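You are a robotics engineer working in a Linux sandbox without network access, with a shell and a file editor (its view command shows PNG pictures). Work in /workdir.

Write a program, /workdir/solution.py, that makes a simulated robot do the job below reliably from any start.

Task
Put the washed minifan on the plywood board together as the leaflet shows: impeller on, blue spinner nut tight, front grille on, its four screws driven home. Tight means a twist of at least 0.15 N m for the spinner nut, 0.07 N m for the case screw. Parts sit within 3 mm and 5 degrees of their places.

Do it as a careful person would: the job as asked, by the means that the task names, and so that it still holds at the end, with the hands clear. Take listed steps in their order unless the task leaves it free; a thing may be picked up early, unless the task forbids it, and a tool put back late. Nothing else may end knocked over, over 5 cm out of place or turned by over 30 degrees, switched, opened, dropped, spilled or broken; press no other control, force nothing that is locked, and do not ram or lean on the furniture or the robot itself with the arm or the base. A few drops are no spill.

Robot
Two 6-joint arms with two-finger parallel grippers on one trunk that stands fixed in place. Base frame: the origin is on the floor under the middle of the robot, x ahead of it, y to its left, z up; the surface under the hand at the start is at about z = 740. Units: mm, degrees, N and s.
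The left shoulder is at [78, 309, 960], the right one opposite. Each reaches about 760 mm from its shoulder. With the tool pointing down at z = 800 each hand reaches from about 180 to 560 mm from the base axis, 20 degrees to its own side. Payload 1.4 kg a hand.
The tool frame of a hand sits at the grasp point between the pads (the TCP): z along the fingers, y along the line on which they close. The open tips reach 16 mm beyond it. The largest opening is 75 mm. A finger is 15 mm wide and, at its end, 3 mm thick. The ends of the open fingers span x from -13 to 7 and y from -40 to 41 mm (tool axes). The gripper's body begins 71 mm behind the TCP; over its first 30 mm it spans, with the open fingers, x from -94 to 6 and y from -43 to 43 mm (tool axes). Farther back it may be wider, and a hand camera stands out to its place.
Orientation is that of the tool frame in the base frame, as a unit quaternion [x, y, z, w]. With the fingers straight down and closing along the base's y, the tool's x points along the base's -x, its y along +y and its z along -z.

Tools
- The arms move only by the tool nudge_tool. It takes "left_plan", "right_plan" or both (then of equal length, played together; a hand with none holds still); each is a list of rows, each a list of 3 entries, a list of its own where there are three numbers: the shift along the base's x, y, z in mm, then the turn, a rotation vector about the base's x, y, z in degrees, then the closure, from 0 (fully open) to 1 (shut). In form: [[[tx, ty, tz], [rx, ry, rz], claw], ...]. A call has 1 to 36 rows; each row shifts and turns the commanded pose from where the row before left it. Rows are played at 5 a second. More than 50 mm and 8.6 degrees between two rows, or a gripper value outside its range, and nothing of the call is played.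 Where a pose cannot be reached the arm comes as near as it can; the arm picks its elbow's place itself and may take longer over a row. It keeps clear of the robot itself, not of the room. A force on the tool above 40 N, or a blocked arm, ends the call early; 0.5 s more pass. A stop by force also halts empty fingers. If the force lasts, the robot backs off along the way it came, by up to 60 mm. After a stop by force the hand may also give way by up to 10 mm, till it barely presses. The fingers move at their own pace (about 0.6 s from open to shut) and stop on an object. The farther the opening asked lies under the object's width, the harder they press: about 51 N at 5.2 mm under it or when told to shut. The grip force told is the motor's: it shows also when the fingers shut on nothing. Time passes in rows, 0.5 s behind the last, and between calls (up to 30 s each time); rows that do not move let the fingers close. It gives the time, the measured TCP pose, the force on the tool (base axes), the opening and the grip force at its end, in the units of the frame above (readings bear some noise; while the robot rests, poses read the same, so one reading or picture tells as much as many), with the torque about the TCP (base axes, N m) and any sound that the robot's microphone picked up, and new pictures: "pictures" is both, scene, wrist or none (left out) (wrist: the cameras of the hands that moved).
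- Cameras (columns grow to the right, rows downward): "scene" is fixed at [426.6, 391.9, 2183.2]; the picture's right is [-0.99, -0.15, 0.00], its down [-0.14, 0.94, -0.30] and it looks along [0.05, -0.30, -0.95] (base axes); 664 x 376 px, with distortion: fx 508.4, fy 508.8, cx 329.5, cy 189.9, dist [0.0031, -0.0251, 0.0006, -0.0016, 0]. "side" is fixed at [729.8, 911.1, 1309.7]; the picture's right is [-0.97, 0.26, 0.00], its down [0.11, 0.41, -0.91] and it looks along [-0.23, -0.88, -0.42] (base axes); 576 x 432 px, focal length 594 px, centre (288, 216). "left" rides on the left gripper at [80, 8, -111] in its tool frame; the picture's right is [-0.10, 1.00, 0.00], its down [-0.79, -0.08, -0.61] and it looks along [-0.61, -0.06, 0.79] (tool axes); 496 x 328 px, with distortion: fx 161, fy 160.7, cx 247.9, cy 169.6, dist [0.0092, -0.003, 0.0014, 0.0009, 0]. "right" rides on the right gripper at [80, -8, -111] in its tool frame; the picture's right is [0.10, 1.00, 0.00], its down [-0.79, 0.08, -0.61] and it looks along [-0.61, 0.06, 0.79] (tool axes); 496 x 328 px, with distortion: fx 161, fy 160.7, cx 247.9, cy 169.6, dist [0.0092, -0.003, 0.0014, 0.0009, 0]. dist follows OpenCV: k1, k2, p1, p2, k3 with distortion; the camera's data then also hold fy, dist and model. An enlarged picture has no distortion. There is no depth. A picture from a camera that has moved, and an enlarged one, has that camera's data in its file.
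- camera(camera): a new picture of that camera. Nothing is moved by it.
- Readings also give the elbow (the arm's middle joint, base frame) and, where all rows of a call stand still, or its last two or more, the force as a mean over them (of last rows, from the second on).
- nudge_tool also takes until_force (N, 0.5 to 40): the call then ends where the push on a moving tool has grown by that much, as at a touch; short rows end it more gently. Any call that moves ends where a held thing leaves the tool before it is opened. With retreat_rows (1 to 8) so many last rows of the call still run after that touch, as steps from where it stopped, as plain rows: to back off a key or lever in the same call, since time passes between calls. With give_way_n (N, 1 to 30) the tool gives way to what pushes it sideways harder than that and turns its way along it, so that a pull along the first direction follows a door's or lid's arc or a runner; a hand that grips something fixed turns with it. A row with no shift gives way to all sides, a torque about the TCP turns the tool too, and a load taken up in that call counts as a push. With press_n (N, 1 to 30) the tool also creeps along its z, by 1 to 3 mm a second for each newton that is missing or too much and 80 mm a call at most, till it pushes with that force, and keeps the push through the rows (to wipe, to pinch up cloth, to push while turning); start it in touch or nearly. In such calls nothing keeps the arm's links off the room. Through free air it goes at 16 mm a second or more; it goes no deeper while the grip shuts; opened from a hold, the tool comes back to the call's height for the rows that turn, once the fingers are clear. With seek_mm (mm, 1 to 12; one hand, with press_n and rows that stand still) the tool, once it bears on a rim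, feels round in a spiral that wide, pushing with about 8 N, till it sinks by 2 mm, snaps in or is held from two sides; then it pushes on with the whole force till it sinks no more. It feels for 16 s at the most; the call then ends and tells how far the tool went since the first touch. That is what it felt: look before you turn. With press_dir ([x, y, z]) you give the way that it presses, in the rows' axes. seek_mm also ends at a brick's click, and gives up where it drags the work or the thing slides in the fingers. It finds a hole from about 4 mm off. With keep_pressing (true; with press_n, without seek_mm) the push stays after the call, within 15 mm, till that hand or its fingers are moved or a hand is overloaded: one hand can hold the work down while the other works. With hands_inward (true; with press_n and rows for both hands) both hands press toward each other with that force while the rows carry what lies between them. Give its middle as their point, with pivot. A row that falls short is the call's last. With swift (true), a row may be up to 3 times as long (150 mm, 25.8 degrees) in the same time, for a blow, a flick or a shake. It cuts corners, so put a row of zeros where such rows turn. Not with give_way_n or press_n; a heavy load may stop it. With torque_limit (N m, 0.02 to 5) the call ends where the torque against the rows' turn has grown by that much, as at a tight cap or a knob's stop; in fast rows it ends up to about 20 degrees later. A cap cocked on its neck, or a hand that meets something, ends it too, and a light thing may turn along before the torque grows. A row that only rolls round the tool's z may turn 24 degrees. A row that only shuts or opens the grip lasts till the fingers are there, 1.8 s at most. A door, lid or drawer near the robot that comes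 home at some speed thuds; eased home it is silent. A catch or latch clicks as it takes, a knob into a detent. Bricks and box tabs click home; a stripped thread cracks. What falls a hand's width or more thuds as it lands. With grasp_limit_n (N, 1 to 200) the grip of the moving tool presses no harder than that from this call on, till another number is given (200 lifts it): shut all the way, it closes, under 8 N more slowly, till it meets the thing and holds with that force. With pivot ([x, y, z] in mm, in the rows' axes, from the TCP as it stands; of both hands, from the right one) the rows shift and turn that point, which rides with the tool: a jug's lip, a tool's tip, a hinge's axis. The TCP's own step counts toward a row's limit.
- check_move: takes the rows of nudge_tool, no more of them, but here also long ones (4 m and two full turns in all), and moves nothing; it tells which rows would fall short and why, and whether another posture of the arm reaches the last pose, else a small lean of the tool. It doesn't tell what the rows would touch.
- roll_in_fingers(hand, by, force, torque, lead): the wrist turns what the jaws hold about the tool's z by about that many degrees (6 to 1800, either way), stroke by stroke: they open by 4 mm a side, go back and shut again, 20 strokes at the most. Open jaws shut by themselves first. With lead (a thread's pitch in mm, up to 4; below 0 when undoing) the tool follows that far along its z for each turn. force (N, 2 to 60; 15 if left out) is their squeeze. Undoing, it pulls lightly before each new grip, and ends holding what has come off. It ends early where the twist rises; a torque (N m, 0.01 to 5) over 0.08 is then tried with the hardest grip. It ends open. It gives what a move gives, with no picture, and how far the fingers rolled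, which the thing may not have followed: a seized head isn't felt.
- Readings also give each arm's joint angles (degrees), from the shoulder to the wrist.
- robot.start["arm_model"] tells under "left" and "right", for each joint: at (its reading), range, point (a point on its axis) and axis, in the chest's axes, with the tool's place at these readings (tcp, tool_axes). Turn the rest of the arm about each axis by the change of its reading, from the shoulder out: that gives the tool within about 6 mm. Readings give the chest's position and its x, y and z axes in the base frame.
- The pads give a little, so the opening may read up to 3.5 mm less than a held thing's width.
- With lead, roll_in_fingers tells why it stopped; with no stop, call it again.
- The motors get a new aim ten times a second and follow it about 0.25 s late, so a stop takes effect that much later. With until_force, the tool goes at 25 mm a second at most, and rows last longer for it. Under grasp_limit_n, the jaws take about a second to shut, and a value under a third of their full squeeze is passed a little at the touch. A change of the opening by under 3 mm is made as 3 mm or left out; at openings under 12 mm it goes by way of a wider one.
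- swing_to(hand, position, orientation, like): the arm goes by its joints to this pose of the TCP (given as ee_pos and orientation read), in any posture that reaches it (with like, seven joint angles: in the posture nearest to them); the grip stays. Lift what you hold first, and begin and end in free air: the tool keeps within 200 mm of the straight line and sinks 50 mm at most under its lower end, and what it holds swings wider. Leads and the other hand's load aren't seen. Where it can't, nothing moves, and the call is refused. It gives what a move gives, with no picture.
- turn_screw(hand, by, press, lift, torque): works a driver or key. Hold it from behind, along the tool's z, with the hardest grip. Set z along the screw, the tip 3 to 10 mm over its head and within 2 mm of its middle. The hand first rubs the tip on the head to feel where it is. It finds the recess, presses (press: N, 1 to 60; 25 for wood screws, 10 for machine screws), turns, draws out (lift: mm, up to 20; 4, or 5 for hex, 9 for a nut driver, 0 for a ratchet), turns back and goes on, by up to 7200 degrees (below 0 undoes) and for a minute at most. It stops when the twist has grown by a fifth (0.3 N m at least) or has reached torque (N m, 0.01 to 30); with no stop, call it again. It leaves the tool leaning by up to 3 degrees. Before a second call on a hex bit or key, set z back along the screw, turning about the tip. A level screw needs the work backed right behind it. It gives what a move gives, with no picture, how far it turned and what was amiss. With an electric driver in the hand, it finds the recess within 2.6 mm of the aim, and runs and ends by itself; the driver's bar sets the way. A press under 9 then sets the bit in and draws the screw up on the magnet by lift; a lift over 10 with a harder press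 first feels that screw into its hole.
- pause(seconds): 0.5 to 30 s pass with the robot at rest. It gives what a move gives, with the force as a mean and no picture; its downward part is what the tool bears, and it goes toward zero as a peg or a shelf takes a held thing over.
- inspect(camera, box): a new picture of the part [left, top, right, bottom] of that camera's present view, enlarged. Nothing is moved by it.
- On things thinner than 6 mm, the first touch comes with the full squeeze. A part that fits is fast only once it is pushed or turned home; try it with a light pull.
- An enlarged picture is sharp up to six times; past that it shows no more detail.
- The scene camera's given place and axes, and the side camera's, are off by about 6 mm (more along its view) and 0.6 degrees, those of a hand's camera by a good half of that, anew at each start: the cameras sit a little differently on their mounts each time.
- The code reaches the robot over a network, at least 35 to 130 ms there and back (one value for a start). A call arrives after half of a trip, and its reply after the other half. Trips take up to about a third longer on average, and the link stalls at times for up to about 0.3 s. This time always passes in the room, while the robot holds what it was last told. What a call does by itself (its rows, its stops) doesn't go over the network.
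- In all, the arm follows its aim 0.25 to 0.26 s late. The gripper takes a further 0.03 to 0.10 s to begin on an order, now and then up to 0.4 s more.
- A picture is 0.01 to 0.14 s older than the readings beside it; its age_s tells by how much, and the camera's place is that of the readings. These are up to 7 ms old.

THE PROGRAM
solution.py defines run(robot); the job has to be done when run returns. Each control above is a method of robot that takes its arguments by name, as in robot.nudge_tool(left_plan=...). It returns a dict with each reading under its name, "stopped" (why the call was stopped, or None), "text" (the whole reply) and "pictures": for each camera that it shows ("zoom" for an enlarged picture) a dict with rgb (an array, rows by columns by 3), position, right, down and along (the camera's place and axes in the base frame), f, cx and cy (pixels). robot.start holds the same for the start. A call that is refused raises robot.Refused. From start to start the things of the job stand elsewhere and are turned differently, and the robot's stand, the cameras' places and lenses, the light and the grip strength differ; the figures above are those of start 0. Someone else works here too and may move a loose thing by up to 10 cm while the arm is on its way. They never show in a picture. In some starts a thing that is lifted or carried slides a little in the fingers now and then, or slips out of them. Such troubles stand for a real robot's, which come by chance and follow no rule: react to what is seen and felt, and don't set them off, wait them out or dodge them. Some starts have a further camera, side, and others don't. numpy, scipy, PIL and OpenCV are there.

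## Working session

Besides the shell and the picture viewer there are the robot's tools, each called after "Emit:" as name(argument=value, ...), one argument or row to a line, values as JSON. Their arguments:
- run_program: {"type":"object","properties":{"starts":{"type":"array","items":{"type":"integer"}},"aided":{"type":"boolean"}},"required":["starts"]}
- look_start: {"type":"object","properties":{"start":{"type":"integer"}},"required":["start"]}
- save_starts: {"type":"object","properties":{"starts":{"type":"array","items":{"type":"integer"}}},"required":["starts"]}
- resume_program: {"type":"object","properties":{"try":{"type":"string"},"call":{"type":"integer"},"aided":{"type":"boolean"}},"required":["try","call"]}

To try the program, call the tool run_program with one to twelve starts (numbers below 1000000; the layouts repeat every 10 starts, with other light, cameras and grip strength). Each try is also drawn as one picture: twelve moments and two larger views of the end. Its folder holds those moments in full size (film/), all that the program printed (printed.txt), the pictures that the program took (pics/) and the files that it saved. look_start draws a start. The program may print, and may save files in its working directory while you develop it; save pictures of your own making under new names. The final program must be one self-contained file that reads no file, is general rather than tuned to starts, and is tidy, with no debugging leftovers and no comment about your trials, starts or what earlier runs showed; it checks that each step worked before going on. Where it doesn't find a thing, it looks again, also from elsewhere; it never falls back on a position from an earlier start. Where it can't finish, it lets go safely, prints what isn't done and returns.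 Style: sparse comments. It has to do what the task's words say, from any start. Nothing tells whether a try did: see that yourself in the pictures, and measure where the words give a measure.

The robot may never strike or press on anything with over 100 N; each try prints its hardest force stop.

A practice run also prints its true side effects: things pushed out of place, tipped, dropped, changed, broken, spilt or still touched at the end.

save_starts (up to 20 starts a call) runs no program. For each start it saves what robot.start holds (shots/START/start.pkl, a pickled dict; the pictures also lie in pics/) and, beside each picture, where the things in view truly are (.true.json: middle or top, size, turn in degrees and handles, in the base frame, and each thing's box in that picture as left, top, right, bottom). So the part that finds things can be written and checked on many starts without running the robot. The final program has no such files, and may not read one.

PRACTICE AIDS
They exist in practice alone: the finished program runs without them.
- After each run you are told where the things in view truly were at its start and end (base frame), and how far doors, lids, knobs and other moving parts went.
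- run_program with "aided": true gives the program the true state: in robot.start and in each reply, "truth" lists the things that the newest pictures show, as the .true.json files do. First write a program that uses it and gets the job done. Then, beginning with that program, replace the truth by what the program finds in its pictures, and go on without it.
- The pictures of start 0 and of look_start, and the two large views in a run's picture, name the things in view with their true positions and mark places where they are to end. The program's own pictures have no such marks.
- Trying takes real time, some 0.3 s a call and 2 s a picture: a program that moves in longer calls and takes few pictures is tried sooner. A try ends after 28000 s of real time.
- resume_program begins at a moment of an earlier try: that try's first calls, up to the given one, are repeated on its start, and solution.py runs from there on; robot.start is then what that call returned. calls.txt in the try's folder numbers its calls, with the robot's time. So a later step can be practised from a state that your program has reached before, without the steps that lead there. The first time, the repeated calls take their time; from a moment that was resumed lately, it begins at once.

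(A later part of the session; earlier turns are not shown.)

```bash
cd /workdir; ls; wc -l src/*.py dev/*.py | tail -60; cat src/a_geom.py src/b_vision.py
```

```text
__pycache__
dev
old
pics
runs
shots
solution.py
src
start0
v
    12 dev/e19.py
    12 dev/e2.py
    20 dev/e20.py
    23 dev/e21.py
    27 dev/e22.py
    23 dev/e23.py
    33 dev/e24.py
    13 dev/e3.py
    27 dev/e4.py
    24 dev/e5.py
    29 dev/e6.py
    16 dev/e7.py
    21 dev/e8.py
     7 dev/e9.py
    73 dev/hooks.py
    20 dev/kin.py
    11 dev/lg.py
    57 dev/lib0.py
    65 dev/meas.py
    14 dev/mont.py
    10 dev/prep.py
     2 dev/pv.py
    16 dev/t1.py
    12 dev/t10.py
    30 dev/t11.py
     8 dev/t12.py
    12 dev/t13.py
    10 dev/t14.py
     9 dev/t15.py
    45 dev/t16.py
    12 dev/t17.py
    25 dev/t18.py
    30 dev/t19.py
    38 dev/t2.py
    15 dev/t20.py
    15 dev/t21.py
    25 dev/t22.py
    20 dev/t23.py
     7 dev/t24.py
    11 dev/t3.py
    18 dev/t30.py
    12 dev/t31.py
    20 dev/t32.py
    22 dev/t33.py
    17 dev/t34.py
    16 dev/t35.py
    24 dev/t36.py
    10 dev/t37.py
    15 dev/t38.py
    34 dev/t4.py
    15 dev/t40.py
    15 dev/t41.py
     7 dev/t42.py
    15 dev/t5.py
    12 dev/t6.py
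     5 dev/t7.py
    18 dev/t8.py
    10 dev/t9.py
    52 dev/vz.py
  2972 total
import cv2
import numpy as np
from scipy.spatial.transform import Rotation

# Units: mm, degrees, N. A pose is a 4 x 4 matrix.
X, Y, Z = np.eye(3)


def norm(v):
    return float(np.linalg.norm(v))


def unit(v):
    return np.asarray(v, float) / np.linalg.norm(v, axis=-1, keepdims=True)


def rot(v):
    return cv2.Rodrigues(np.radians(np.asarray(v, float)))[0]


def rotvec(R):
    return np.degrees(Rotation.from_matrix(R[:3, :3]).as_rotvec())


def pose(p=(0, 0, 0), R=np.eye(3)):
    T = np.eye(4)
    T[:3, :3], T[:3, 3] = R, p
    return T


def shift(x=0, y=0, z=0):
    return pose((x, y, z))


def spin(angle):
    return pose(R=rot(Z * angle))


def inv(T):
    return np.linalg.inv(T)


def at(T, points):
    return np.asarray(points, float) @ T[:3, :3].T + T[:3, 3]


def stepped(T, x):
    return T @ pose(x[:3], rot(x[3:]))


def swung(T, point, angle):
    """T turned round the upright through the point."""
    return pose(point, rot(Z * angle)) @ pose(-point) @ T


def offset(A, B):
    """The shift and turn, in the axes of A, that lead from A to B."""
    D = inv(A) @ B
    return np.r_[D[:3, 3], rotvec(D)]


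def heading(v):
    return float(np.degrees(np.arctan2(v[1], v[0])))


def between(a, b):
    return float(np.degrees(np.arccos(np.clip(unit(a) @ unit(b), -1, 1))))


def wrap(angle, period=360):
    return (angle + period / 2) % period - period / 2


def slopes(function, n, step=0.01):
    """The Jacobian of a function of n numbers, at zero."""
    zero = function(np.zeros(n))
    return np.stack([(function(step * e) - zero) / step for e in np.eye(n)], -1)


def spread(*deviations):
    """A pose's covariance from deviations along and about its axes: two numbers, or six."""
    return np.diag(np.repeat(deviations, 6 // len(deviations)) ** 2.0)


def carried(doubt, T):
    """The covariance of G @ T, given that of G."""
    slope = slopes(lambda x: offset(T, stepped(np.eye(4), x) @ T), 6)
    return slope @ doubt @ slope.T


def leaning(yaw, lean):
    """Tool axes with level jaws, the fingers leaning from straight down toward yaw."""
    return rot(Z * yaw) @ rot(-Y * lean) @ np.diag([-1.0, 1, -1])


# ---------------------------------------------------------------- pictures

TONES = {
    "light": lambda r, g, b: r + g + b + 40,
    "dark": lambda r, g, b: -(r + g + b + 40),
    "yellow": lambda r, g, b: np.maximum(np.minimum(r, g) - b, 0) + 15,
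    "blue": lambda r, g, b: np.maximum(b - r + 20, 0) + 25,
    "orange": lambda r, g, b: np.maximum(r - 1.2 * g, 0) + 15,
    "white": lambda r, g, b: 100 * (b + 10) / (r + 10),
}


class Shot:
    """An undistorted picture with its camera's pose."""

    def __init__(self, picture, camera=None):
        self.rgb = np.asarray(picture["rgb"], np.float32)
        self.f, self.centre = picture["f"], np.array([picture["cx"], picture["cy"]])
        if camera is None:
            axes = np.column_stack([picture[k] for k in ("right", "down", "along")])
            camera = pose(picture["position"], Rotation.from_matrix(axes).as_matrix())
        self.camera = camera
        self.free = np.ones(self.rgb.shape[:2], np.uint8)
        self.cache = {}

    def local(self, points):
        return (points - self.camera[:3, 3]) @ self.camera[:3, :3]

    def pixel(self, points):
        q = self.local(points)
        return self.centre + self.f * q[..., :2] / np.maximum(q[..., 2:], 1)

    def ray(self, pixel):
        d = (np.asarray(pixel, float) - self.centre) / self.f
        return np.concatenate([d, np.ones_like(d[..., :1])], -1) @ self.camera[:3, :3].T

    def on_plane(self, pixel, frame, z):
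        """Where the pixel's ray meets the height z of frame, in that frame."""
        eye, d = at(inv(frame), self.camera[:3, 3]), self.ray(pixel) @ frame[:3, :3]
        return eye + d * (z - eye[2]) / d[..., 2:]

    def hide(self, points):
        hull = cv2.convexHull(np.clip(self.pixel(points), -3000, 3000).astype(np.int32))
        cv2.fillConvexPoly(self.free, hull, 0)

    def sees(self, pixel):
        u, v = np.round(pixel[..., 0]).astype(int), np.round(pixel[..., 1]).astype(int)
        h, w = self.free.shape
        return (u > 2) & (u < w - 3) & (v > 2) & (v < h - 3) & (self.free[v.clip(0, h - 1), u.clip(0, w - 1)] > 0)

    def tone(self, name, blur=0.7):
        """A grey picture in which one kind of surface stands out."""
        if (name, blur) not in self.cache:
            self.cache[name, blur] = cv2.GaussianBlur(TONES[name](*np.moveaxis(self.rgb, 2, 0)), (0, 0), blur)
        return self.cache[name, blur]


class Ground:
    """A shot redrawn from straight above, at one height of a frame, 2 mm to a cell."""

    def __init__(self, shot, frame, z, half_x, half_y):
        x, y = np.meshgrid(np.arange(-half_x, half_x, 2.0), np.arange(-half_y, half_y, 2.0))
        self.points = np.dstack([x, y, np.full_like(x, z)])
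        pixel = shot.pixel(at(frame, self.points))
        self.seen = shot.sees(pixel)
        self.r, self.g, self.b = np.moveaxis(sample(shot.rgb, pixel), 2, 0) + 1

    def yellow(self):
        return self.seen & (self.b < 0.45 * self.g) & (self.g > 0.72 * self.r) & (self.g > 50)

    def pale(self):
        """Less coloured than the wood round it."""
        return self.seen & (self.b / self.r > 1.22 * np.percentile((self.b / self.r)[self.seen], 45))

    def white(self):
        return self.pale() & (self.b < 1.25 * self.r) & (self.b > 0.8 * np.median(self.b[self.seen]))

    def black(self):
        return self.pale() & (self.r < 0.6 * np.median(self.r[self.seen]))

    def blue(self):
        return self.seen & (self.b > 1.6 * self.r) & (self.b > 1.1 * self.g)

    def blobs(self, mask, area, bridge):
        """The middle and the heading of each patch of about this area, the likeliest first."""
        mask = cv2.morphologyEx(mask.astype(np.uint8), cv2.MORPH_OPEN, np.ones((2, 2), np.uint8))
        mask = cv2.morphologyEx(mask, cv2.MORPH_CLOSE, np.ones((bridge // 2 | 1,) * 2, np.uint8))
        _, labels, stats, _ = cv2.connectedComponentsWithStats(mask)
        misfit = abs(np.log(4 * stats[:, 4] / area))
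        for k in (k for k in np.argsort(misfit) if k and misfit[k] < 0.9):
            points = self.points[labels == k]
            yield points.mean(0), heading(np.linalg.eigh(np.cov(points[:, :2].T))[1][:, 1])

    def peaks(self, mask, radius, count):
        """The places round which the mask is densest, each with the share of the disc that it fills."""
        disc = cv2.getStructuringElement(cv2.MORPH_ELLIPSE, (int(radius) | 1,) * 2).astype(np.float32)
        share = cv2.filter2D(mask.astype(np.float32), -1, disc / disc.sum(), borderType=cv2.BORDER_CONSTANT)
        for _ in range(count):
            best = np.unravel_index(share.argmax(), share.shape)
            yield self.points[best], float(share[best])
            share[np.linalg.norm(self.points - self.points[best], axis=2) < 1.4 * radius] = 0


def sample(image, pixel):
    pixel = np.asarray(pixel, np.float32)
    flat = pixel.reshape(-1, pixel.shape[-2], 2)
    out = cv2.remap(image, flat[..., 0], flat[..., 1], cv2.INTER_LINEAR, borderMode=cv2.BORDER_REPLICATE)
    return out.reshape(pixel.shape[:-1] + image.shape[2:])


class Outline:
    """Points on a thing's edges. At each, its tone falls toward the direction out."""

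    def __init__(self, eye):
        self.eye, self.parts = eye, []

    def add(self, points, along, out, tone, signed=True, weight=1.0, keep=None):
        shown = slice(None) if keep is None else keep(points)
        points, along, out = (np.broadcast_to(a, points.shape)[shown] for a in (points, along, out))
        n = len(points)
        self.parts.append((points, along, out, np.full(n, tone, "U8"), np.full(n, signed), np.full(n, weight)))

    def ring(self, centre, radius, n, tone, side=0, hole=False, slope=0.0, **how):
        """side: 1 for the half that faces the eye, -1 for the other half."""
        a = (np.arange(n) + 0.5) * 2 * np.pi / n
        out = np.c_[np.cos(a), np.sin(a), 0 * a]
        points = np.asarray(centre, float) + radius * out
        shown = side * np.einsum("ij,ij->i", self.eye - points, out + slope * Z) >= 0
        self.add(points[shown], np.cross(Z, out[shown]), out[shown] * (-1 if hole else 1), tone, **how)

    def line(self, a, b, n, out, tone, **how):
        self.add(np.linspace(a, b, n), unit(np.subtract(b, a)), np.asarray(out, float), tone, **how)

    def flanks(self, centre, radius, z0, z1, n, tone, upper=None, **how):
        """The two side lines of an upright cylinder, or of a cone with another upper radius."""
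        centre = np.array([centre[0], centre[1], 0.0])
        toward = (self.eye - centre) * (1, 1, 0)
        if norm(toward) > 1.2 * radius:
            for sign in (1, -1):
                out = rot(Z * sign * np.degrees(np.arccos(radius / norm(toward)))) @ unit(toward)
                self.line(centre + radius * out + z0 * Z, centre + (upper or radius) * out + z1 * Z, n, out, tone, **how)

    def band(self, z, radius, n, tone, out, **how):
        """The line between two colours round an upright cylinder, as far as it faces the eye."""
        a = np.radians(heading(self.eye) + np.linspace(-55, 55, n // 2))
        radial = np.c_[np.cos(a), np.sin(a), 0 * a]
        self.add(radius * radial + z * Z, np.cross(Z, radial), out, tone, **how)


def in_sight(eye, points, centre, radius, z0, z1, inner=0.0):
    """Whether the lines from the eye to the points pass clear of an upright cylinder or tube."""
    heights = np.linspace(z0, z1, 6)[:, None]
    t = (heights - points[:, 2]) / (eye[2] - points[:, 2])
    r = np.linalg.norm(points[:, :2] + t[..., None] * (eye - points)[:, :2] - centre[:2], axis=2)
    return ~((t > 1e-4) & (r < radius) & (r >= inner)).any(0)


class Edges:
    """An outline as one shot shows it with the thing at a given pose."""

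    def __init__(self, shot, model, T, margin=0):
        outline = Outline(at(inv(T), shot.camera[:3, 3]))
        model(outline)
        points, along, out, tone, signed, weight = (np.concatenate(a) for a in zip(*outline.parts))
        pixel = shot.pixel(at(T, points))
        tangent = shot.pixel(at(T, points + 0.1 * along)) - pixel + 1e-9
        normal = unit(tangent[:, ::-1] * (1, -1))
        normal *= np.sign(((shot.pixel(at(T, points + 0.1 * out)) - pixel) * normal).sum(1) + 1e-12)[:, None]
        size = np.array(shot.free.shape[::-1])
        shown = (abs(pixel - size / 2) < size / 2 + margin).all(1) if margin else shot.sees(pixel)
        self.points, self.pixel, self.normal = points[shown], pixel[shown], normal[shown]
        self.tone, self.signed, self.weight = tone[shown], signed[shown], weight[shown]

    def fall(self, shot, pixel, span, blur):
        """How much the tone falls across each edge at pixel[edge, candidate]: as it is, and as a share of it."""
        inside, outside = np.ones((2,) + pixel.shape[:2], np.float32)
        for name in set(self.tone):
            k = self.tone == name
            image, step = shot.tone(name, blur), self.normal[k, None] * span
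            inside[k], outside[k] = sample(image, pixel[k] - step), sample(image, pixel[k] + step)
        fall = np.where(self.signed[:, None], inside - outside, abs(inside - outside)) * shot.sees(pixel)
        return fall, 2 * fall / abs(inside + outside)

    def nearest(self, shot, reach):
        """The offset of the best edge along each normal, whether there is one, and its contrast."""
        s = np.arange(-reach - 1, reach + 1.01, 0.5)
        g, contrast = self.fall(shot, self.pixel[:, None] + self.normal[:, None] * s[:, None], 1.0, 0.7)
        peak = (g[:, 1:-1] >= g[:, :-2]) & (g[:, 1:-1] > g[:, 2:]) & (contrast[:, 1:-1] > 0.03)
        merit = peak * np.tanh(contrast[:, 1:-1] / 0.25) * np.exp(-(s[1:-1] / reach) ** 2)
        k, i = merit.argmax(1) + 1, np.arange(len(g))
        a, b, c = g[i, k - 1], g[i, k], g[i, k + 1]
        return s[k] + 0.25 * (a - c) / np.minimum(a - 2 * b + c, -1e-6), merit.max(1) > 0, contrast[i, k]


class Fit:
    """The pose of an outline in a shot, from a guess and its covariance. score is the share of edges found."""

    def __init__(self, shot, model, guess, doubt, tries=4):
        self.shot, self.model, self.guess, self.doubt = shot, model, guess, doubt
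        self.pose, self.score, self.merit, self.count = guess, 0.0, -np.inf, 0
        self.information = np.zeros((6, 6))
        for start in self.starts(tries):
            self.refine(start)

    def starts(self, tries):
        """Draws poses from the covariance and slides each over the picture."""
        shot, found = self.shot, []
        first = Edges(shot, self.model, self.guess, 40)
        if len(first.points) < 8:
            return []
        middle = first.points.mean(0)
        slope = slopes(lambda x: shot.pixel(at(stepped(self.guess, x), middle)), 6)
        scatter = slope @ self.doubt @ slope.T + 0.5 * np.eye(2)
        gain = self.doubt @ slope.T @ np.linalg.inv(scatter)
        reach = 3 * np.sqrt(scatter.diagonal().max())
        blur = float(np.clip(np.ceil(reach / 20), 1, 3))
        line = np.arange(-min(reach // blur, 45), min(reach // blur, 45) + 1) * blur
        grid = np.stack(np.meshgrid(line, line), -1).reshape(-1, 2)
        far = (grid @ np.linalg.inv(scatter) * grid).sum(1)
        grid, far = grid[far < 10], far[far < 10]
        draws = np.random.default_rng(0).multivariate_normal(np.zeros(6), self.doubt, tries)
        draws[0] = 0
        for x in draws - draws @ slope.T @ gain.T:
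            edges = Edges(shot, self.model, stepped(self.guess, x), 40)
            if len(edges.points) < 8:
                continue
            contrast = edges.fall(shot, edges.pixel[:, None] + grid, blur, blur)[1]
            merit = edges.weight @ np.tanh(contrast / 0.25) * np.exp(-far / 40)
            for _ in range(2):
                best = merit.argmax()
                found.append((merit[best], stepped(self.guess, x + gain @ grid[best])))
                merit[np.linalg.norm(grid - grid[best], axis=1) < 3 * blur] = -1e9
        return [self.guess] + [T for _, T in sorted(found, key=lambda item: -item[0])[:2 + tries // 3]]

    def refine(self, T):
        shot, prior = self.shot, np.linalg.inv(self.doubt)
        for reach in (7, 6, 4.5, 3.5, 2.5, 2, 1.5):
            edges = Edges(shot, self.model, T)
            if len(edges.points) < 8:
                return
            away, found, contrast = edges.nearest(shot, reach)
            slope = slopes(lambda x: (shot.pixel(at(stepped(T, x), edges.points)) * edges.normal).sum(1), 6)
            x, noise = np.zeros(6), max(reach / 4, 0.5)
            before, link = offset(self.guess, T), slopes(lambda x: offset(self.guess, stepped(T, x)), 6)
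            for _ in range(4):
                w = found * edges.weight / (1 + ((away - slope @ x) / noise) ** 2) / noise ** 2 / 3
                information = slope.T @ (w[:, None] * slope)
                x = np.linalg.solve(information + link.T @ prior @ link, slope.T @ (w * away) - link.T @ prior @ before)
            T = stepped(T, x)
        close = found * np.exp(-((away - slope @ x) / 1.2) ** 2) * edges.weight
        merit = close @ np.tanh(abs(contrast) / 0.15) - 0.5 * before @ prior @ before
        if merit > self.merit:
            self.pose, self.merit, self.information = T, merit, information
            self.score, self.count = close.sum() / edges.weight.sum(), len(close)
```

```bash
cd /workdir; cat src/c_parts.py src/d_arm.py
```

```text
# ---------------------------------------------------------------- the parts
# Each part's frame has z up and its origin on the axis.

HOLES = 76.1 * np.array([[-1, 1, 0], [1, 1, 0], [1, -1, 0], [-1, -1, 0]])
HOLDERS = np.array([[174, -126, -70], [220, -126, -70], [174, -76, -70], [220, -76, -70.0]])
TABLE, BOARD, RIM_HEIGHT = 740.0, 14.0, 87.0
BOARD_SIZE = np.array([740, 330])
SCREW, STANDING = 18.5, 11.6


def posts(o):
    """The board's posts and the bosses in them, in the cage's frame."""
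    clear = lambda p: in_sight(o.eye, p, 0 * Z, 100, -60, 12)
    for hole in HOLES:
        o.flanks(hole, 16, -30, -80, 8, "dark", keep=clear)
        o.ring(hole - 85 * Z, 16, 16, "dark", side=1, keep=clear, weight=0.5)


def cage(o):
    """Origin at the height of the rim's top."""
    off_bosses = lambda p: np.linalg.norm(p[:, None, :2] - HOLES[:, :2], axis=2).min(1) > 18
    outside = lambda p: (np.hypot(p[:, 0], p[:, 1]) > 99) & in_sight(o.eye, p, 0 * Z, 93, -60, 0)
    o.ring((0, 0, 0), 80, 90, "yellow", side=1, hole=True)
    o.ring((0, 0, 0), 80, 90, "light", side=-1, hole=True)
    o.ring((0, 0, 0), 92, 100, "yellow", side=-1, keep=off_bosses)
    o.ring((0, 0, 0), 92, 100, "light", side=1, keep=off_bosses)
    o.ring((0, 0, -8), 91, 60, "yellow", side=1, keep=off_bosses, weight=0.5)
    o.ring((0, 0, -8), 80, 50, "yellow", side=-1, hole=True, weight=0.5)
    for hole in HOLES:
        o.ring(hole - 0.6 * Z, 2.2, 8, "light", hole=True)
        o.ring(hole - 1.5 * Z, 12, 20, "yellow", side=-1, keep=outside)
        o.ring(hole - 1.5 * Z, 12, 20, "light", side=1, keep=outside, weight=0.5)
        o.flanks(hole, 12, -4, -14, 3, "yellow", keep=outside)
    posts(o)


def holders(o):
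    """The pegs in which the screws stand, in the cage's frame."""
    for top in HOLDERS:
        o.flanks(top, 9, top[2] - 2, top[2] - 14, 6, "dark")
        o.ring(top - 17 * Z, 9, 20, "dark", side=1)
        o.ring(top, 9, 20, "dark", side=-1, keep=lambda p: in_sight(o.eye, p, top, 5.5, top[2] + 5, top[2] + 12))


def grille(o):
    """Origin where the cage has its own once the grille is on."""
    clear = lambda p: in_sight(o.eye, p, 0 * Z, 98, 3, 14) & (np.hypot(p[:, 0], p[:, 1]) > 101)
    past_knob = lambda p: in_sight(o.eye, p, 0 * Z, 23, 16, 33)
    o.ring((0, 0, 15), 79.8, 90, "yellow", hole=True, keep=past_knob)
    o.ring((0, 0, 15), 94, 90, "yellow", keep=past_knob, signed=False, weight=0.5)
    o.ring((0, 0, 10), 99, 90, "yellow", side=1, slope=1, keep=past_knob, signed=False, weight=0.5)
    o.ring((0, 0, 32.3), 17, 24, "yellow", hole=True)
    o.ring((0, 0, 32.3), 4.7, 10, "blue")
    for hole in HOLES:
        o.ring(hole + 4 * Z, 2.9, 10, "light", hole=True, side=-1, keep=clear)
        o.ring(hole + 3 * Z, 26, 36, "yellow", side=1, slope=1, keep=clear, signed=False)


def impeller(o):
    """Origin under the hub."""
    o.ring((0, 0, 30), 4.3, 24, "light", hole=True, weight=2)
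    o.ring((0, 0, 28.5), 16.2, 40, "light", side=1, signed=False)
    o.ring((0, 0, 28.5), 16.2, 40, "light", side=-1, signed=False, weight=0.5)
    o.flanks(0 * Z, 16.2, 17, 27, 8, "light", signed=False, weight=0.5)


def nut(o):
    """Origin under the nut."""
    o.ring((0, 0, 19), 12, 36, "blue", side=-1, slope=-2)
    o.ring((0, 0, 19), 12, 36, "light", side=1, signed=False, weight=0.3)
    o.flanks(0 * Z, 13.8, 3, 13, 10, "blue")
    o.ring((0, 0, 2.2), 13.8, 36, "blue", side=1)


def head(o):
    """Origin in the middle of the top of a screw's head."""
    o.ring((0, 0, 0), 2.85, 24, "light", hole=True)
    o.ring((0, 0, 0), 3.65, 24, "light", side=1)
    o.ring((0, 0, -1), 4.4, 24, "white", side=-1, weight=0.5)


def head_on_ear(o):
    head(o)
    o.ring((0, 0, -1), 4.45, 32, "white")


def screw(o):
    o.flanks(0 * Z, 2.5, -7, 2 - SCREW, 12, "white")
    if unit(o.eye)[2] > 0.35:
        head(o)
        o.ring((0, 0, 1.3 - SCREW), 2.45, 16, "white", side=1)
    else:
        o.flanks(0 * Z, 4.45, -1.2, -4, 5, "white")
        o.band(0, 3.6, 14, "white", Z)
        o.band(-SCREW, 1.8, 10, "white", -Z)


def screw_in_holder(o):
    head(o)
    o.flanks(0 * Z, 2.5, -7.5, -10.5, 4, "white")
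    o.flanks(0 * Z, 9, -14, -26, 10, "dark")
    o.ring((0, 0, -STANDING - 17), 9, 24, "dark", side=1)
    o.ring((0, 0, -STANDING), 9, 24, "dark", side=-1, keep=lambda p: in_sight(o.eye, p, 0 * Z, 5.5, -6, 1))


def driver_tip(o):
    """Origin in the tip, z toward the handle."""
    off_handle = lambda p: in_sight(o.eye, p, 0 * Z, 14, 103, 190)
    o.flanks(0 * Z, 2.9, 4, 13, 8, "dark", upper=3)
    o.band(14, 3, 8, "dark", Z)
    o.flanks(0 * Z, 3, 16, 98, 20, "light", signed=False, weight=0.5, keep=off_handle)
    o.flanks(0 * Z, 13.2, 106, 123, 8, "orange")
    o.band(126.2, 13, 24, "orange", Z)


def screwdriver(o):
    driver_tip(o)
    o.flanks(0 * Z, 13.8, 129, 148, 8, "dark", upper=16.6)
    o.flanks(0 * Z, 16.9, 152, 186, 8, "dark")
    o.flanks(0 * Z, 16.6, 191, 196, 4, "orange", upper=15.6)
    o.band(189.5, 16, 24, "orange", -Z)


# A finger's edges as the hand's camera sees them: x, distance from the pad's plane, z (tool axes).
FINGER_BACK = np.array([[6, 3.15, 13], [6, 6, -3], [6, 7.4, -11], [6, 11.7, -22], [6, 18.75, -38]])
FINGER_FACE = np.array([[-4.6, -0.1, 15], [-18.2, 0.2, 2], [-26.7, 0.7, -8], [-38, 1.5, -20], [-53.8, 3, -34]])


def open_fingers(o):
    for sign in (1, -1):
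        place = lambda p: (np.asarray(p) + (0, 37.5, 0)) * (1, sign, 1)
        for edge, out in ((FINGER_BACK, sign * Y), (FINGER_FACE, -sign * Y)):
            for a, b in zip(edge, edge[1:]):
                o.line(place(a + 0.1 * (b - a)), place(b + 0.1 * (a - b)), 8, out, "dark")
        o.line(place((3, -0.1, 15)), place((-3.7, -0.1, 15)), 6, -sign * Y, "dark")
        o.line(place((6, 1.1, 15.5)), place((6, 1.9, 15.5)), 4, Z, "dark")


def gripper_hulls(gap):
    """Convex pieces that cover the gripper, in tool axes."""
    tip = [[8, -1, 17], [8, 4, 17], [-6, -1, 17], [8, 9, -11], [8, -1, -11], [-31, -0.5, -11]]
    root = [[8, 9, -11], [8, -1, -11], [-31, -0.5, -11], [8, 30, -58], [8, 30, -72], [8, -1, -72], [-80, 2, -58]]
    body = [[x, y, z] for x in (-96, 14) for y in (-62, 62) for z in (-64, -110)]
    return [(np.array(piece) + (0, gap / 2, 0)) * (1, sign, 1) for piece in (tip, root) for sign in (1, -1)] + [np.array(body)]


# ---------------------------------------------------------------- the arms
# Joints: turn, shoulder, elbow, wrist pitch, wrist side, roll.

SHOULDER, UPPER_ARM, FOREARM, WRIST, ELBOW_KINK = 20.0, 264.0, 252.2, 74.0, 13.76
WRIST_TO_TCP = np.array([44, 0, 166.3])
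LOWEST = np.array([-148, -88, 2, -88, -88, -118])
HIGHEST = np.array([148, 118, 175, 88, 88, 118])
STIFFNESS = np.array([300, 450, 270, 12.5, 12, 12]) * 1000 / np.degrees(1) ** 2
MID_REACH = np.array([0, 25, 110, 45, 0, 0])
OPEN, FINGER_CORNER = 75.0, np.array([6, 0, 15.5])
HAND_HULL = np.array([[x, y, z] for x, z, half in ((101, -119, 22), (88, -105, 22), (40, -120, 12), (6, -70, 50), (-105, -58, 50))
                      for y in (-half, 0, half)])


class Failed(Exception):
    pass


def forward(base, q):
    turn = rot(Z * q[0])
    upper, fore, wrist = (turn @ rot(Y * a) for a in (q[1], q[1] + q[2] - ELBOW_KINK, q[1] + q[2] + q[3]))
    R = wrist @ rot(-X * q[4]) @ rot(Z * q[5])
    links = SHOULDER * turn[:, 0] + UPPER_ARM * upper[:, 2] + FOREARM * fore[:, 2] + WRIST * wrist[:, 2]
    return pose(base + links + R @ WRIST_TO_TCP, R)


def inverse(base, T):
    w = at(T, -WRIST_TO_TCP) - base
    turn = heading(w)
    w, R = w @ rot(Z * turn), rot(-Z * turn) @ T[:3, :3]
    pitch = heading((R[2, 2], R[0, 2])) % 360
    side = np.degrees(np.arcsin(R[1, 2]))
    r, _, h = w - WRIST * rot(Y * pitch)[:, 2] - SHOULDER * X
    bend = np.arccos(np.clip((r * r + h * h - UPPER_ARM ** 2 - FOREARM ** 2) / (2 * UPPER_ARM * FOREARM), -1, 1))
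    shoulder = heading((h, r)) - heading((UPPER_ARM + FOREARM * np.cos(bend), FOREARM * np.sin(bend)))
    elbow = np.degrees(bend) + ELBOW_KINK
    roll = heading(rot(X * side) @ rot(-Y * pitch) @ R[:, 0])
    return np.array([turn, shoulder, elbow, pitch - shoulder - elbow, side, roll])


def joint_errors(q, bias):
    """How far the joints are from their readings q.

    bias holds six fixed offsets, which turn the tool but hardly shift it in mid reach, and the shift
    that is left there. Near full stretch the joints cannot make up for the offsets' whole shift.
    """
    q = np.r_[q[:2], max(q[2], ELBOW_KINK + 2), q[3:]]
    way = bias[6:] + (forward(0, MID_REACH) - forward(0, MID_REACH + bias[:6]))[:3, 3]
    made_up = 1000 * (inverse(0, pose(way / 1000) @ forward(0, q)) - q)
    return bias[:6] + made_up * 8 / max(abs(made_up).max(), 8)


class Hand:
    """An arm with its gripper and camera.

    The joints' readings are off by some degrees. Each sight of the fan refines these errors and the
    board's pose (the cage's frame, x toward the screwdriver), and all poses here are corrected by them.
    """

    def __init__(self, robot, side):
        self.robot, self.side = robot, side
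        start = robot.start
        self.base = np.add(start["chest position"], start["arm_model"][side]["point"][0] * (X + Y))
        self.bias, self.board, self.claw = np.zeros(9), shift(z=TABLE + BOARD + RIM_HEIGHT), 0.0
        self.doubt = np.diag(np.array([1, 1, 1, 4, 3, 4, 4, 4, 7, 300, 300, 1, 0.2, 0.2, 90]) ** 2)
        self.fan, self.load, self.homes = cage, None, {}
        self.take(start)
        self.aim = self.reading
        self.wide = Shot(start["pictures"][side])
        self.mount = inv(self.reading) @ self.wide.camera

    def take(self, reply):
        self.reply = reply
        R = Rotation.from_quat(reply[self.side + "_orientation"]).as_matrix()
        self.reading = pose(reply[self.side + "_ee_pos"], R)
        self.joints = inverse(self.base, self.reading)
        self.gap = reply[self.side + "_finger_gap"]
        self.force, self.moment = np.array(reply[self.side + "_ft_force"]), np.array(reply[self.side + "_moment"])
        self.twist = self.moment[2]

    @property
    def pose(self):
        return self.true_pose(self.joints, self.bias)

    def true_pose(self, q, bias):
        return forward(self.base, q + joint_errors(q, bias))

    def angles(self, T):
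        """What the joints read when the hand truly has this pose."""
        q = true = inverse(self.base, T)
        for _ in range(5):
            q = true - joint_errors(q, self.bias)
        return q

    def room(self, T, bend=8):
        """The degrees that the nearest joint has left at this pose, if the elbow is to keep this bend."""
        q = self.angles(T)
        stretch = min(q[2], inverse(self.base, T)[2]) - ELBOW_KINK - bend
        return min((q - LOWEST).min(), (HIGHEST - q).min(), stretch)

    def pushing(self, T, point, force):
        """The pose to aim at so that the soft joints, held at T, push with this force at a point of the hand."""
        q = self.angles(T)
        lever = slopes(lambda x: at(forward(self.base, q + x), point), 6)
        return self.true_pose(q + force @ lever / STIFFNESS, self.bias)

    def catch_up(self, share):
        """Takes a share of the joints' present lag into account in all later moves."""
        self.aim = stepped(self.aim, share * offset(self.aim, self.reading))

    def toward(self, point):
        return heading(np.asarray(point) - self.base)

    def rows(self, goals, pace):
        rows, last = [], self.aim
        for goal in goals:
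            aim = forward(self.base, self.angles(goal))
            way, turn = aim[:3, 3] - last[:3, 3], rotvec(aim @ inv(last))
            n = int(max(np.ceil(norm(way) / pace[0]), np.ceil(norm(turn) / pace[1]), 1))
            rows, last = rows + n * [[(way / n).tolist(), (turn / n).tolist(), self.claw]], aim
        return rows, last

    def move(self, *goals, gap=None, pace=(30, 8), rest=0, **how):
        """Goes through the poses in straight lines. Returns why it was stopped, or None."""
        self.claw = self.claw if gap is None else 1 - gap / OPEN
        rows, self.aim = self.rows(goals, pace)
        rows += rest * [[[0, 0, 0], [0, 0, 0], self.claw]]
        for first in range(0, len(rows), 36):
            self.take(self.robot.nudge_tool(**{self.side + "_plan": rows[first:first + 36]}, **how))
            stopped = self.reply["stopped"] or ("out of reach" if "out of reach" in self.reply["text"] else None)
            if stopped:
                self.aim = self.reading
                return stopped
        return None

    def settle(self, goal, point=0 * Z, within=0.6):
        """Brings a point of the hand to its place in free air, although the joints lag."""
        for _ in range(5):
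            miss = (at(self.pose, point) - at(goal, point)) * (1, 1, 0.5)
            if max(norm(miss), norm(offset(self.pose, goal)[3:])) < within or self.force[2] > 8:
                break
            self.aim = self.reading
            self.move(goal, pace=(10, 4))

    def can(self, *goals):
        """Whether the arm can go through the poses without meeting its limits or the trunk."""
        if min(map(self.room, goals)) < 2:
            return False
        route = self.route(goals[0], 80)[:-1]
        rows, _ = self.rows(route[::len(route) // 15 + 1] + list(goals), (500, 120))
        return "fall short" not in self.robot.check_move(**{self.side + "_plan": rows[:36]})["text"]

    def clear(self, T):
        """Whether the gripper's body and the camera stay off the board and the fan at this pose."""
        p = at(inv(self.board) @ T, HAND_HULL)
        return (p[:, 2] > np.where(np.hypot(p[:, 0], p[:, 1]) < 135, 24, 10 - RIM_HEIGHT)).all()

    def shot(self, point=None, radius=0.0):
        """A picture of a ball round the point, or of the whole view, with the gripper masked."""
        self.wide.camera = self.pose @ self.mount
        size = np.array(self.wide.free.shape[::-1])
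        middle, half = size / 2, size / 2
        if point is not None:
            depth = max(self.wide.local(point)[2], 30)
            half = size * np.clip(self.wide.f * radius * norm(self.wide.local(point)) / depth ** 2 / size[1], 1 / 12, 0.5)
            middle = np.clip(self.wide.pixel(point), half, size - half)
        box = [int(round(a)) for a in np.r_[middle - half, middle + half]]
        shot = Shot(self.robot.inspect(camera=self.side, box=box)["pictures"]["zoom"], self.wide.camera)
        for hull in gripper_hulls(self.gap):
            shot.hide(at(self.pose, hull))
        return shot

    def viewpoint(self, point, distance, lean=0, aside=0, askance=0):
        """A pose in reach, near this lean, from which the camera sees the point clear of the fingers."""
        for more in sorted(range(-40, 61, 5), key=abs):
            R = leaning(self.toward(point) + aside, lean + more)
            T = pose(point - distance * R @ rot(-Y * 16)[:, 2], rot(Z * askance) @ R) @ pose(-self.mount[:3, 3])
            if self.room(T, 22) > 2 and self.clear(T) and self.can(T):
                return T
        return None

    def raised(self, T, height):
        """T at least this high over the rim and with its load over all things, drawn in as far as the reach asks."""
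        p = at(inv(self.board) @ T, np.vstack([HAND_HULL, self.load.hull]) if self.load else HAND_HULL)
        under = np.interp(np.hypot(p[:, 0], p[:, 1]), (140, 210), (42, -42)) - p[:, 2]
        T = shift(z=max(self.board[2, 3] + height - T[2, 3], under.max(), 0)) @ T
        for _ in range(15):
            if inverse(self.base, T)[2] < ELBOW_KINK + 15:
                T = pose(10 * unit((self.base - T[:3, 3]) * (X + Y))) @ T
        return self.true_pose(np.clip(self.angles(T), LOWEST + 2, HIGHEST - 2), self.bias)

    def route(self, goal, height):
        a, b = (inverse(self.base, self.raised(T, height)) for T in (self.pose, goal))
        steps = np.linspace(a, b, int(abs(b - a).max() / (4 if self.load else 15)) + 2)
        return [self.raised(forward(self.base, q), height) for q in steps] + [goal]

    def travel(self, goal, height=80, gap=None):
        """Up, across and down to the goal, through free air. Ends early if the load falls."""
        for more in (0, 60, 120):
            self.aim = self.reading
            stopped = self.move(*self.route(goal, height + more), gap=gap, rest=1)
            if not stopped or "left the tool" in stopped:
                return stopped or self.settle(goal, within=5)
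            self.move(shift(40, 0, 20) @ self.pose)
        raise Failed(f"the {self.side} arm was stopped on its way: {stopped}")

    def release(self, opening):
        """Takes the strain off the joints, opens the fingers and draws them off upward."""
        self.load = None
        self.move(shift(z=-1) @ self.pose)
        self.move(gap=opening, rest=1)
        self.move(shift(z=15) @ self.pose, shift(z=45) @ self.pose, pace=(8, 4))

    def park(self, height=170):
        yaw = np.sign(self.base[1]) * 30
        self.travel(self.raised(pose((self.base + 300 * rot(Z * yaw)[:, 0]) * (X + Y), leaning(yaw, 10)), height))

    def seen_with(self, x, T):
        """Where T on the board would show if the offsets and the board's pose were off by x."""
        true = self.true_pose(self.joints, self.bias + x[:9])
        return self.pose @ inv(true) @ stepped(self.board, x[9:]) @ inv(self.board) @ T

    def doubt_of(self, T):
        slope = slopes(lambda x: offset(T, self.seen_with(x, T)), 15)
        return slope @ self.doubt @ slope.T + spread(1.5, 0.3)

    def learn(self, seen, information):
        """Takes in a sight of the board's frame."""
        noise = np.linalg.inv(information + 1e-4 * np.eye(6)) + spread(0.8, 0.15)
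        misfit = lambda x: offset(seen, self.seen_with(x, self.board))
        x = np.zeros(15)
        for _ in range(4):
            slope = slopes(lambda dx: misfit(x + dx), 15)
            gain = self.doubt @ slope.T @ np.linalg.inv(slope @ self.doubt @ slope.T + noise)
            x = gain @ (slope @ x - misfit(x))
        self.bias, self.board = self.bias + x[:9], stepped(self.board, x[9:])
        self.doubt = self.doubt - gain @ slope @ self.doubt + np.diag(6 * [0.03 ** 2] + 3 * [0.2 ** 2] + 6 * [0])
        self.doubt = (self.doubt + self.doubt.T) / 2

    def expect_board(self, board, shifted, turned):
        """Forgets where on the table the board lies, but for this guess."""
        self.board = board
        for k, deviation in ((9, shifted), (10, shifted), (14, turned)):
            self.doubt[k], self.doubt[:, k] = 0, 0
            self.doubt[k, k] = deviation ** 2

    def find_camera(self):
        """Corrects the camera's place on the hand by the open fingers, seen against a light ground."""
        fit = Fit(self.bare_shot(), open_fingers, self.pose, spread(3, 0.3), 8)
        if fit.score > 0.75:
            self.mount = inv(fit.pose) @ self.pose @ self.mount
        return fit.score > 0.75

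    def bare_shot(self):
        shot = self.shot(at(self.pose, (0, 0, 0)), 38)
        shot.free[:] = 1
        return shot
```

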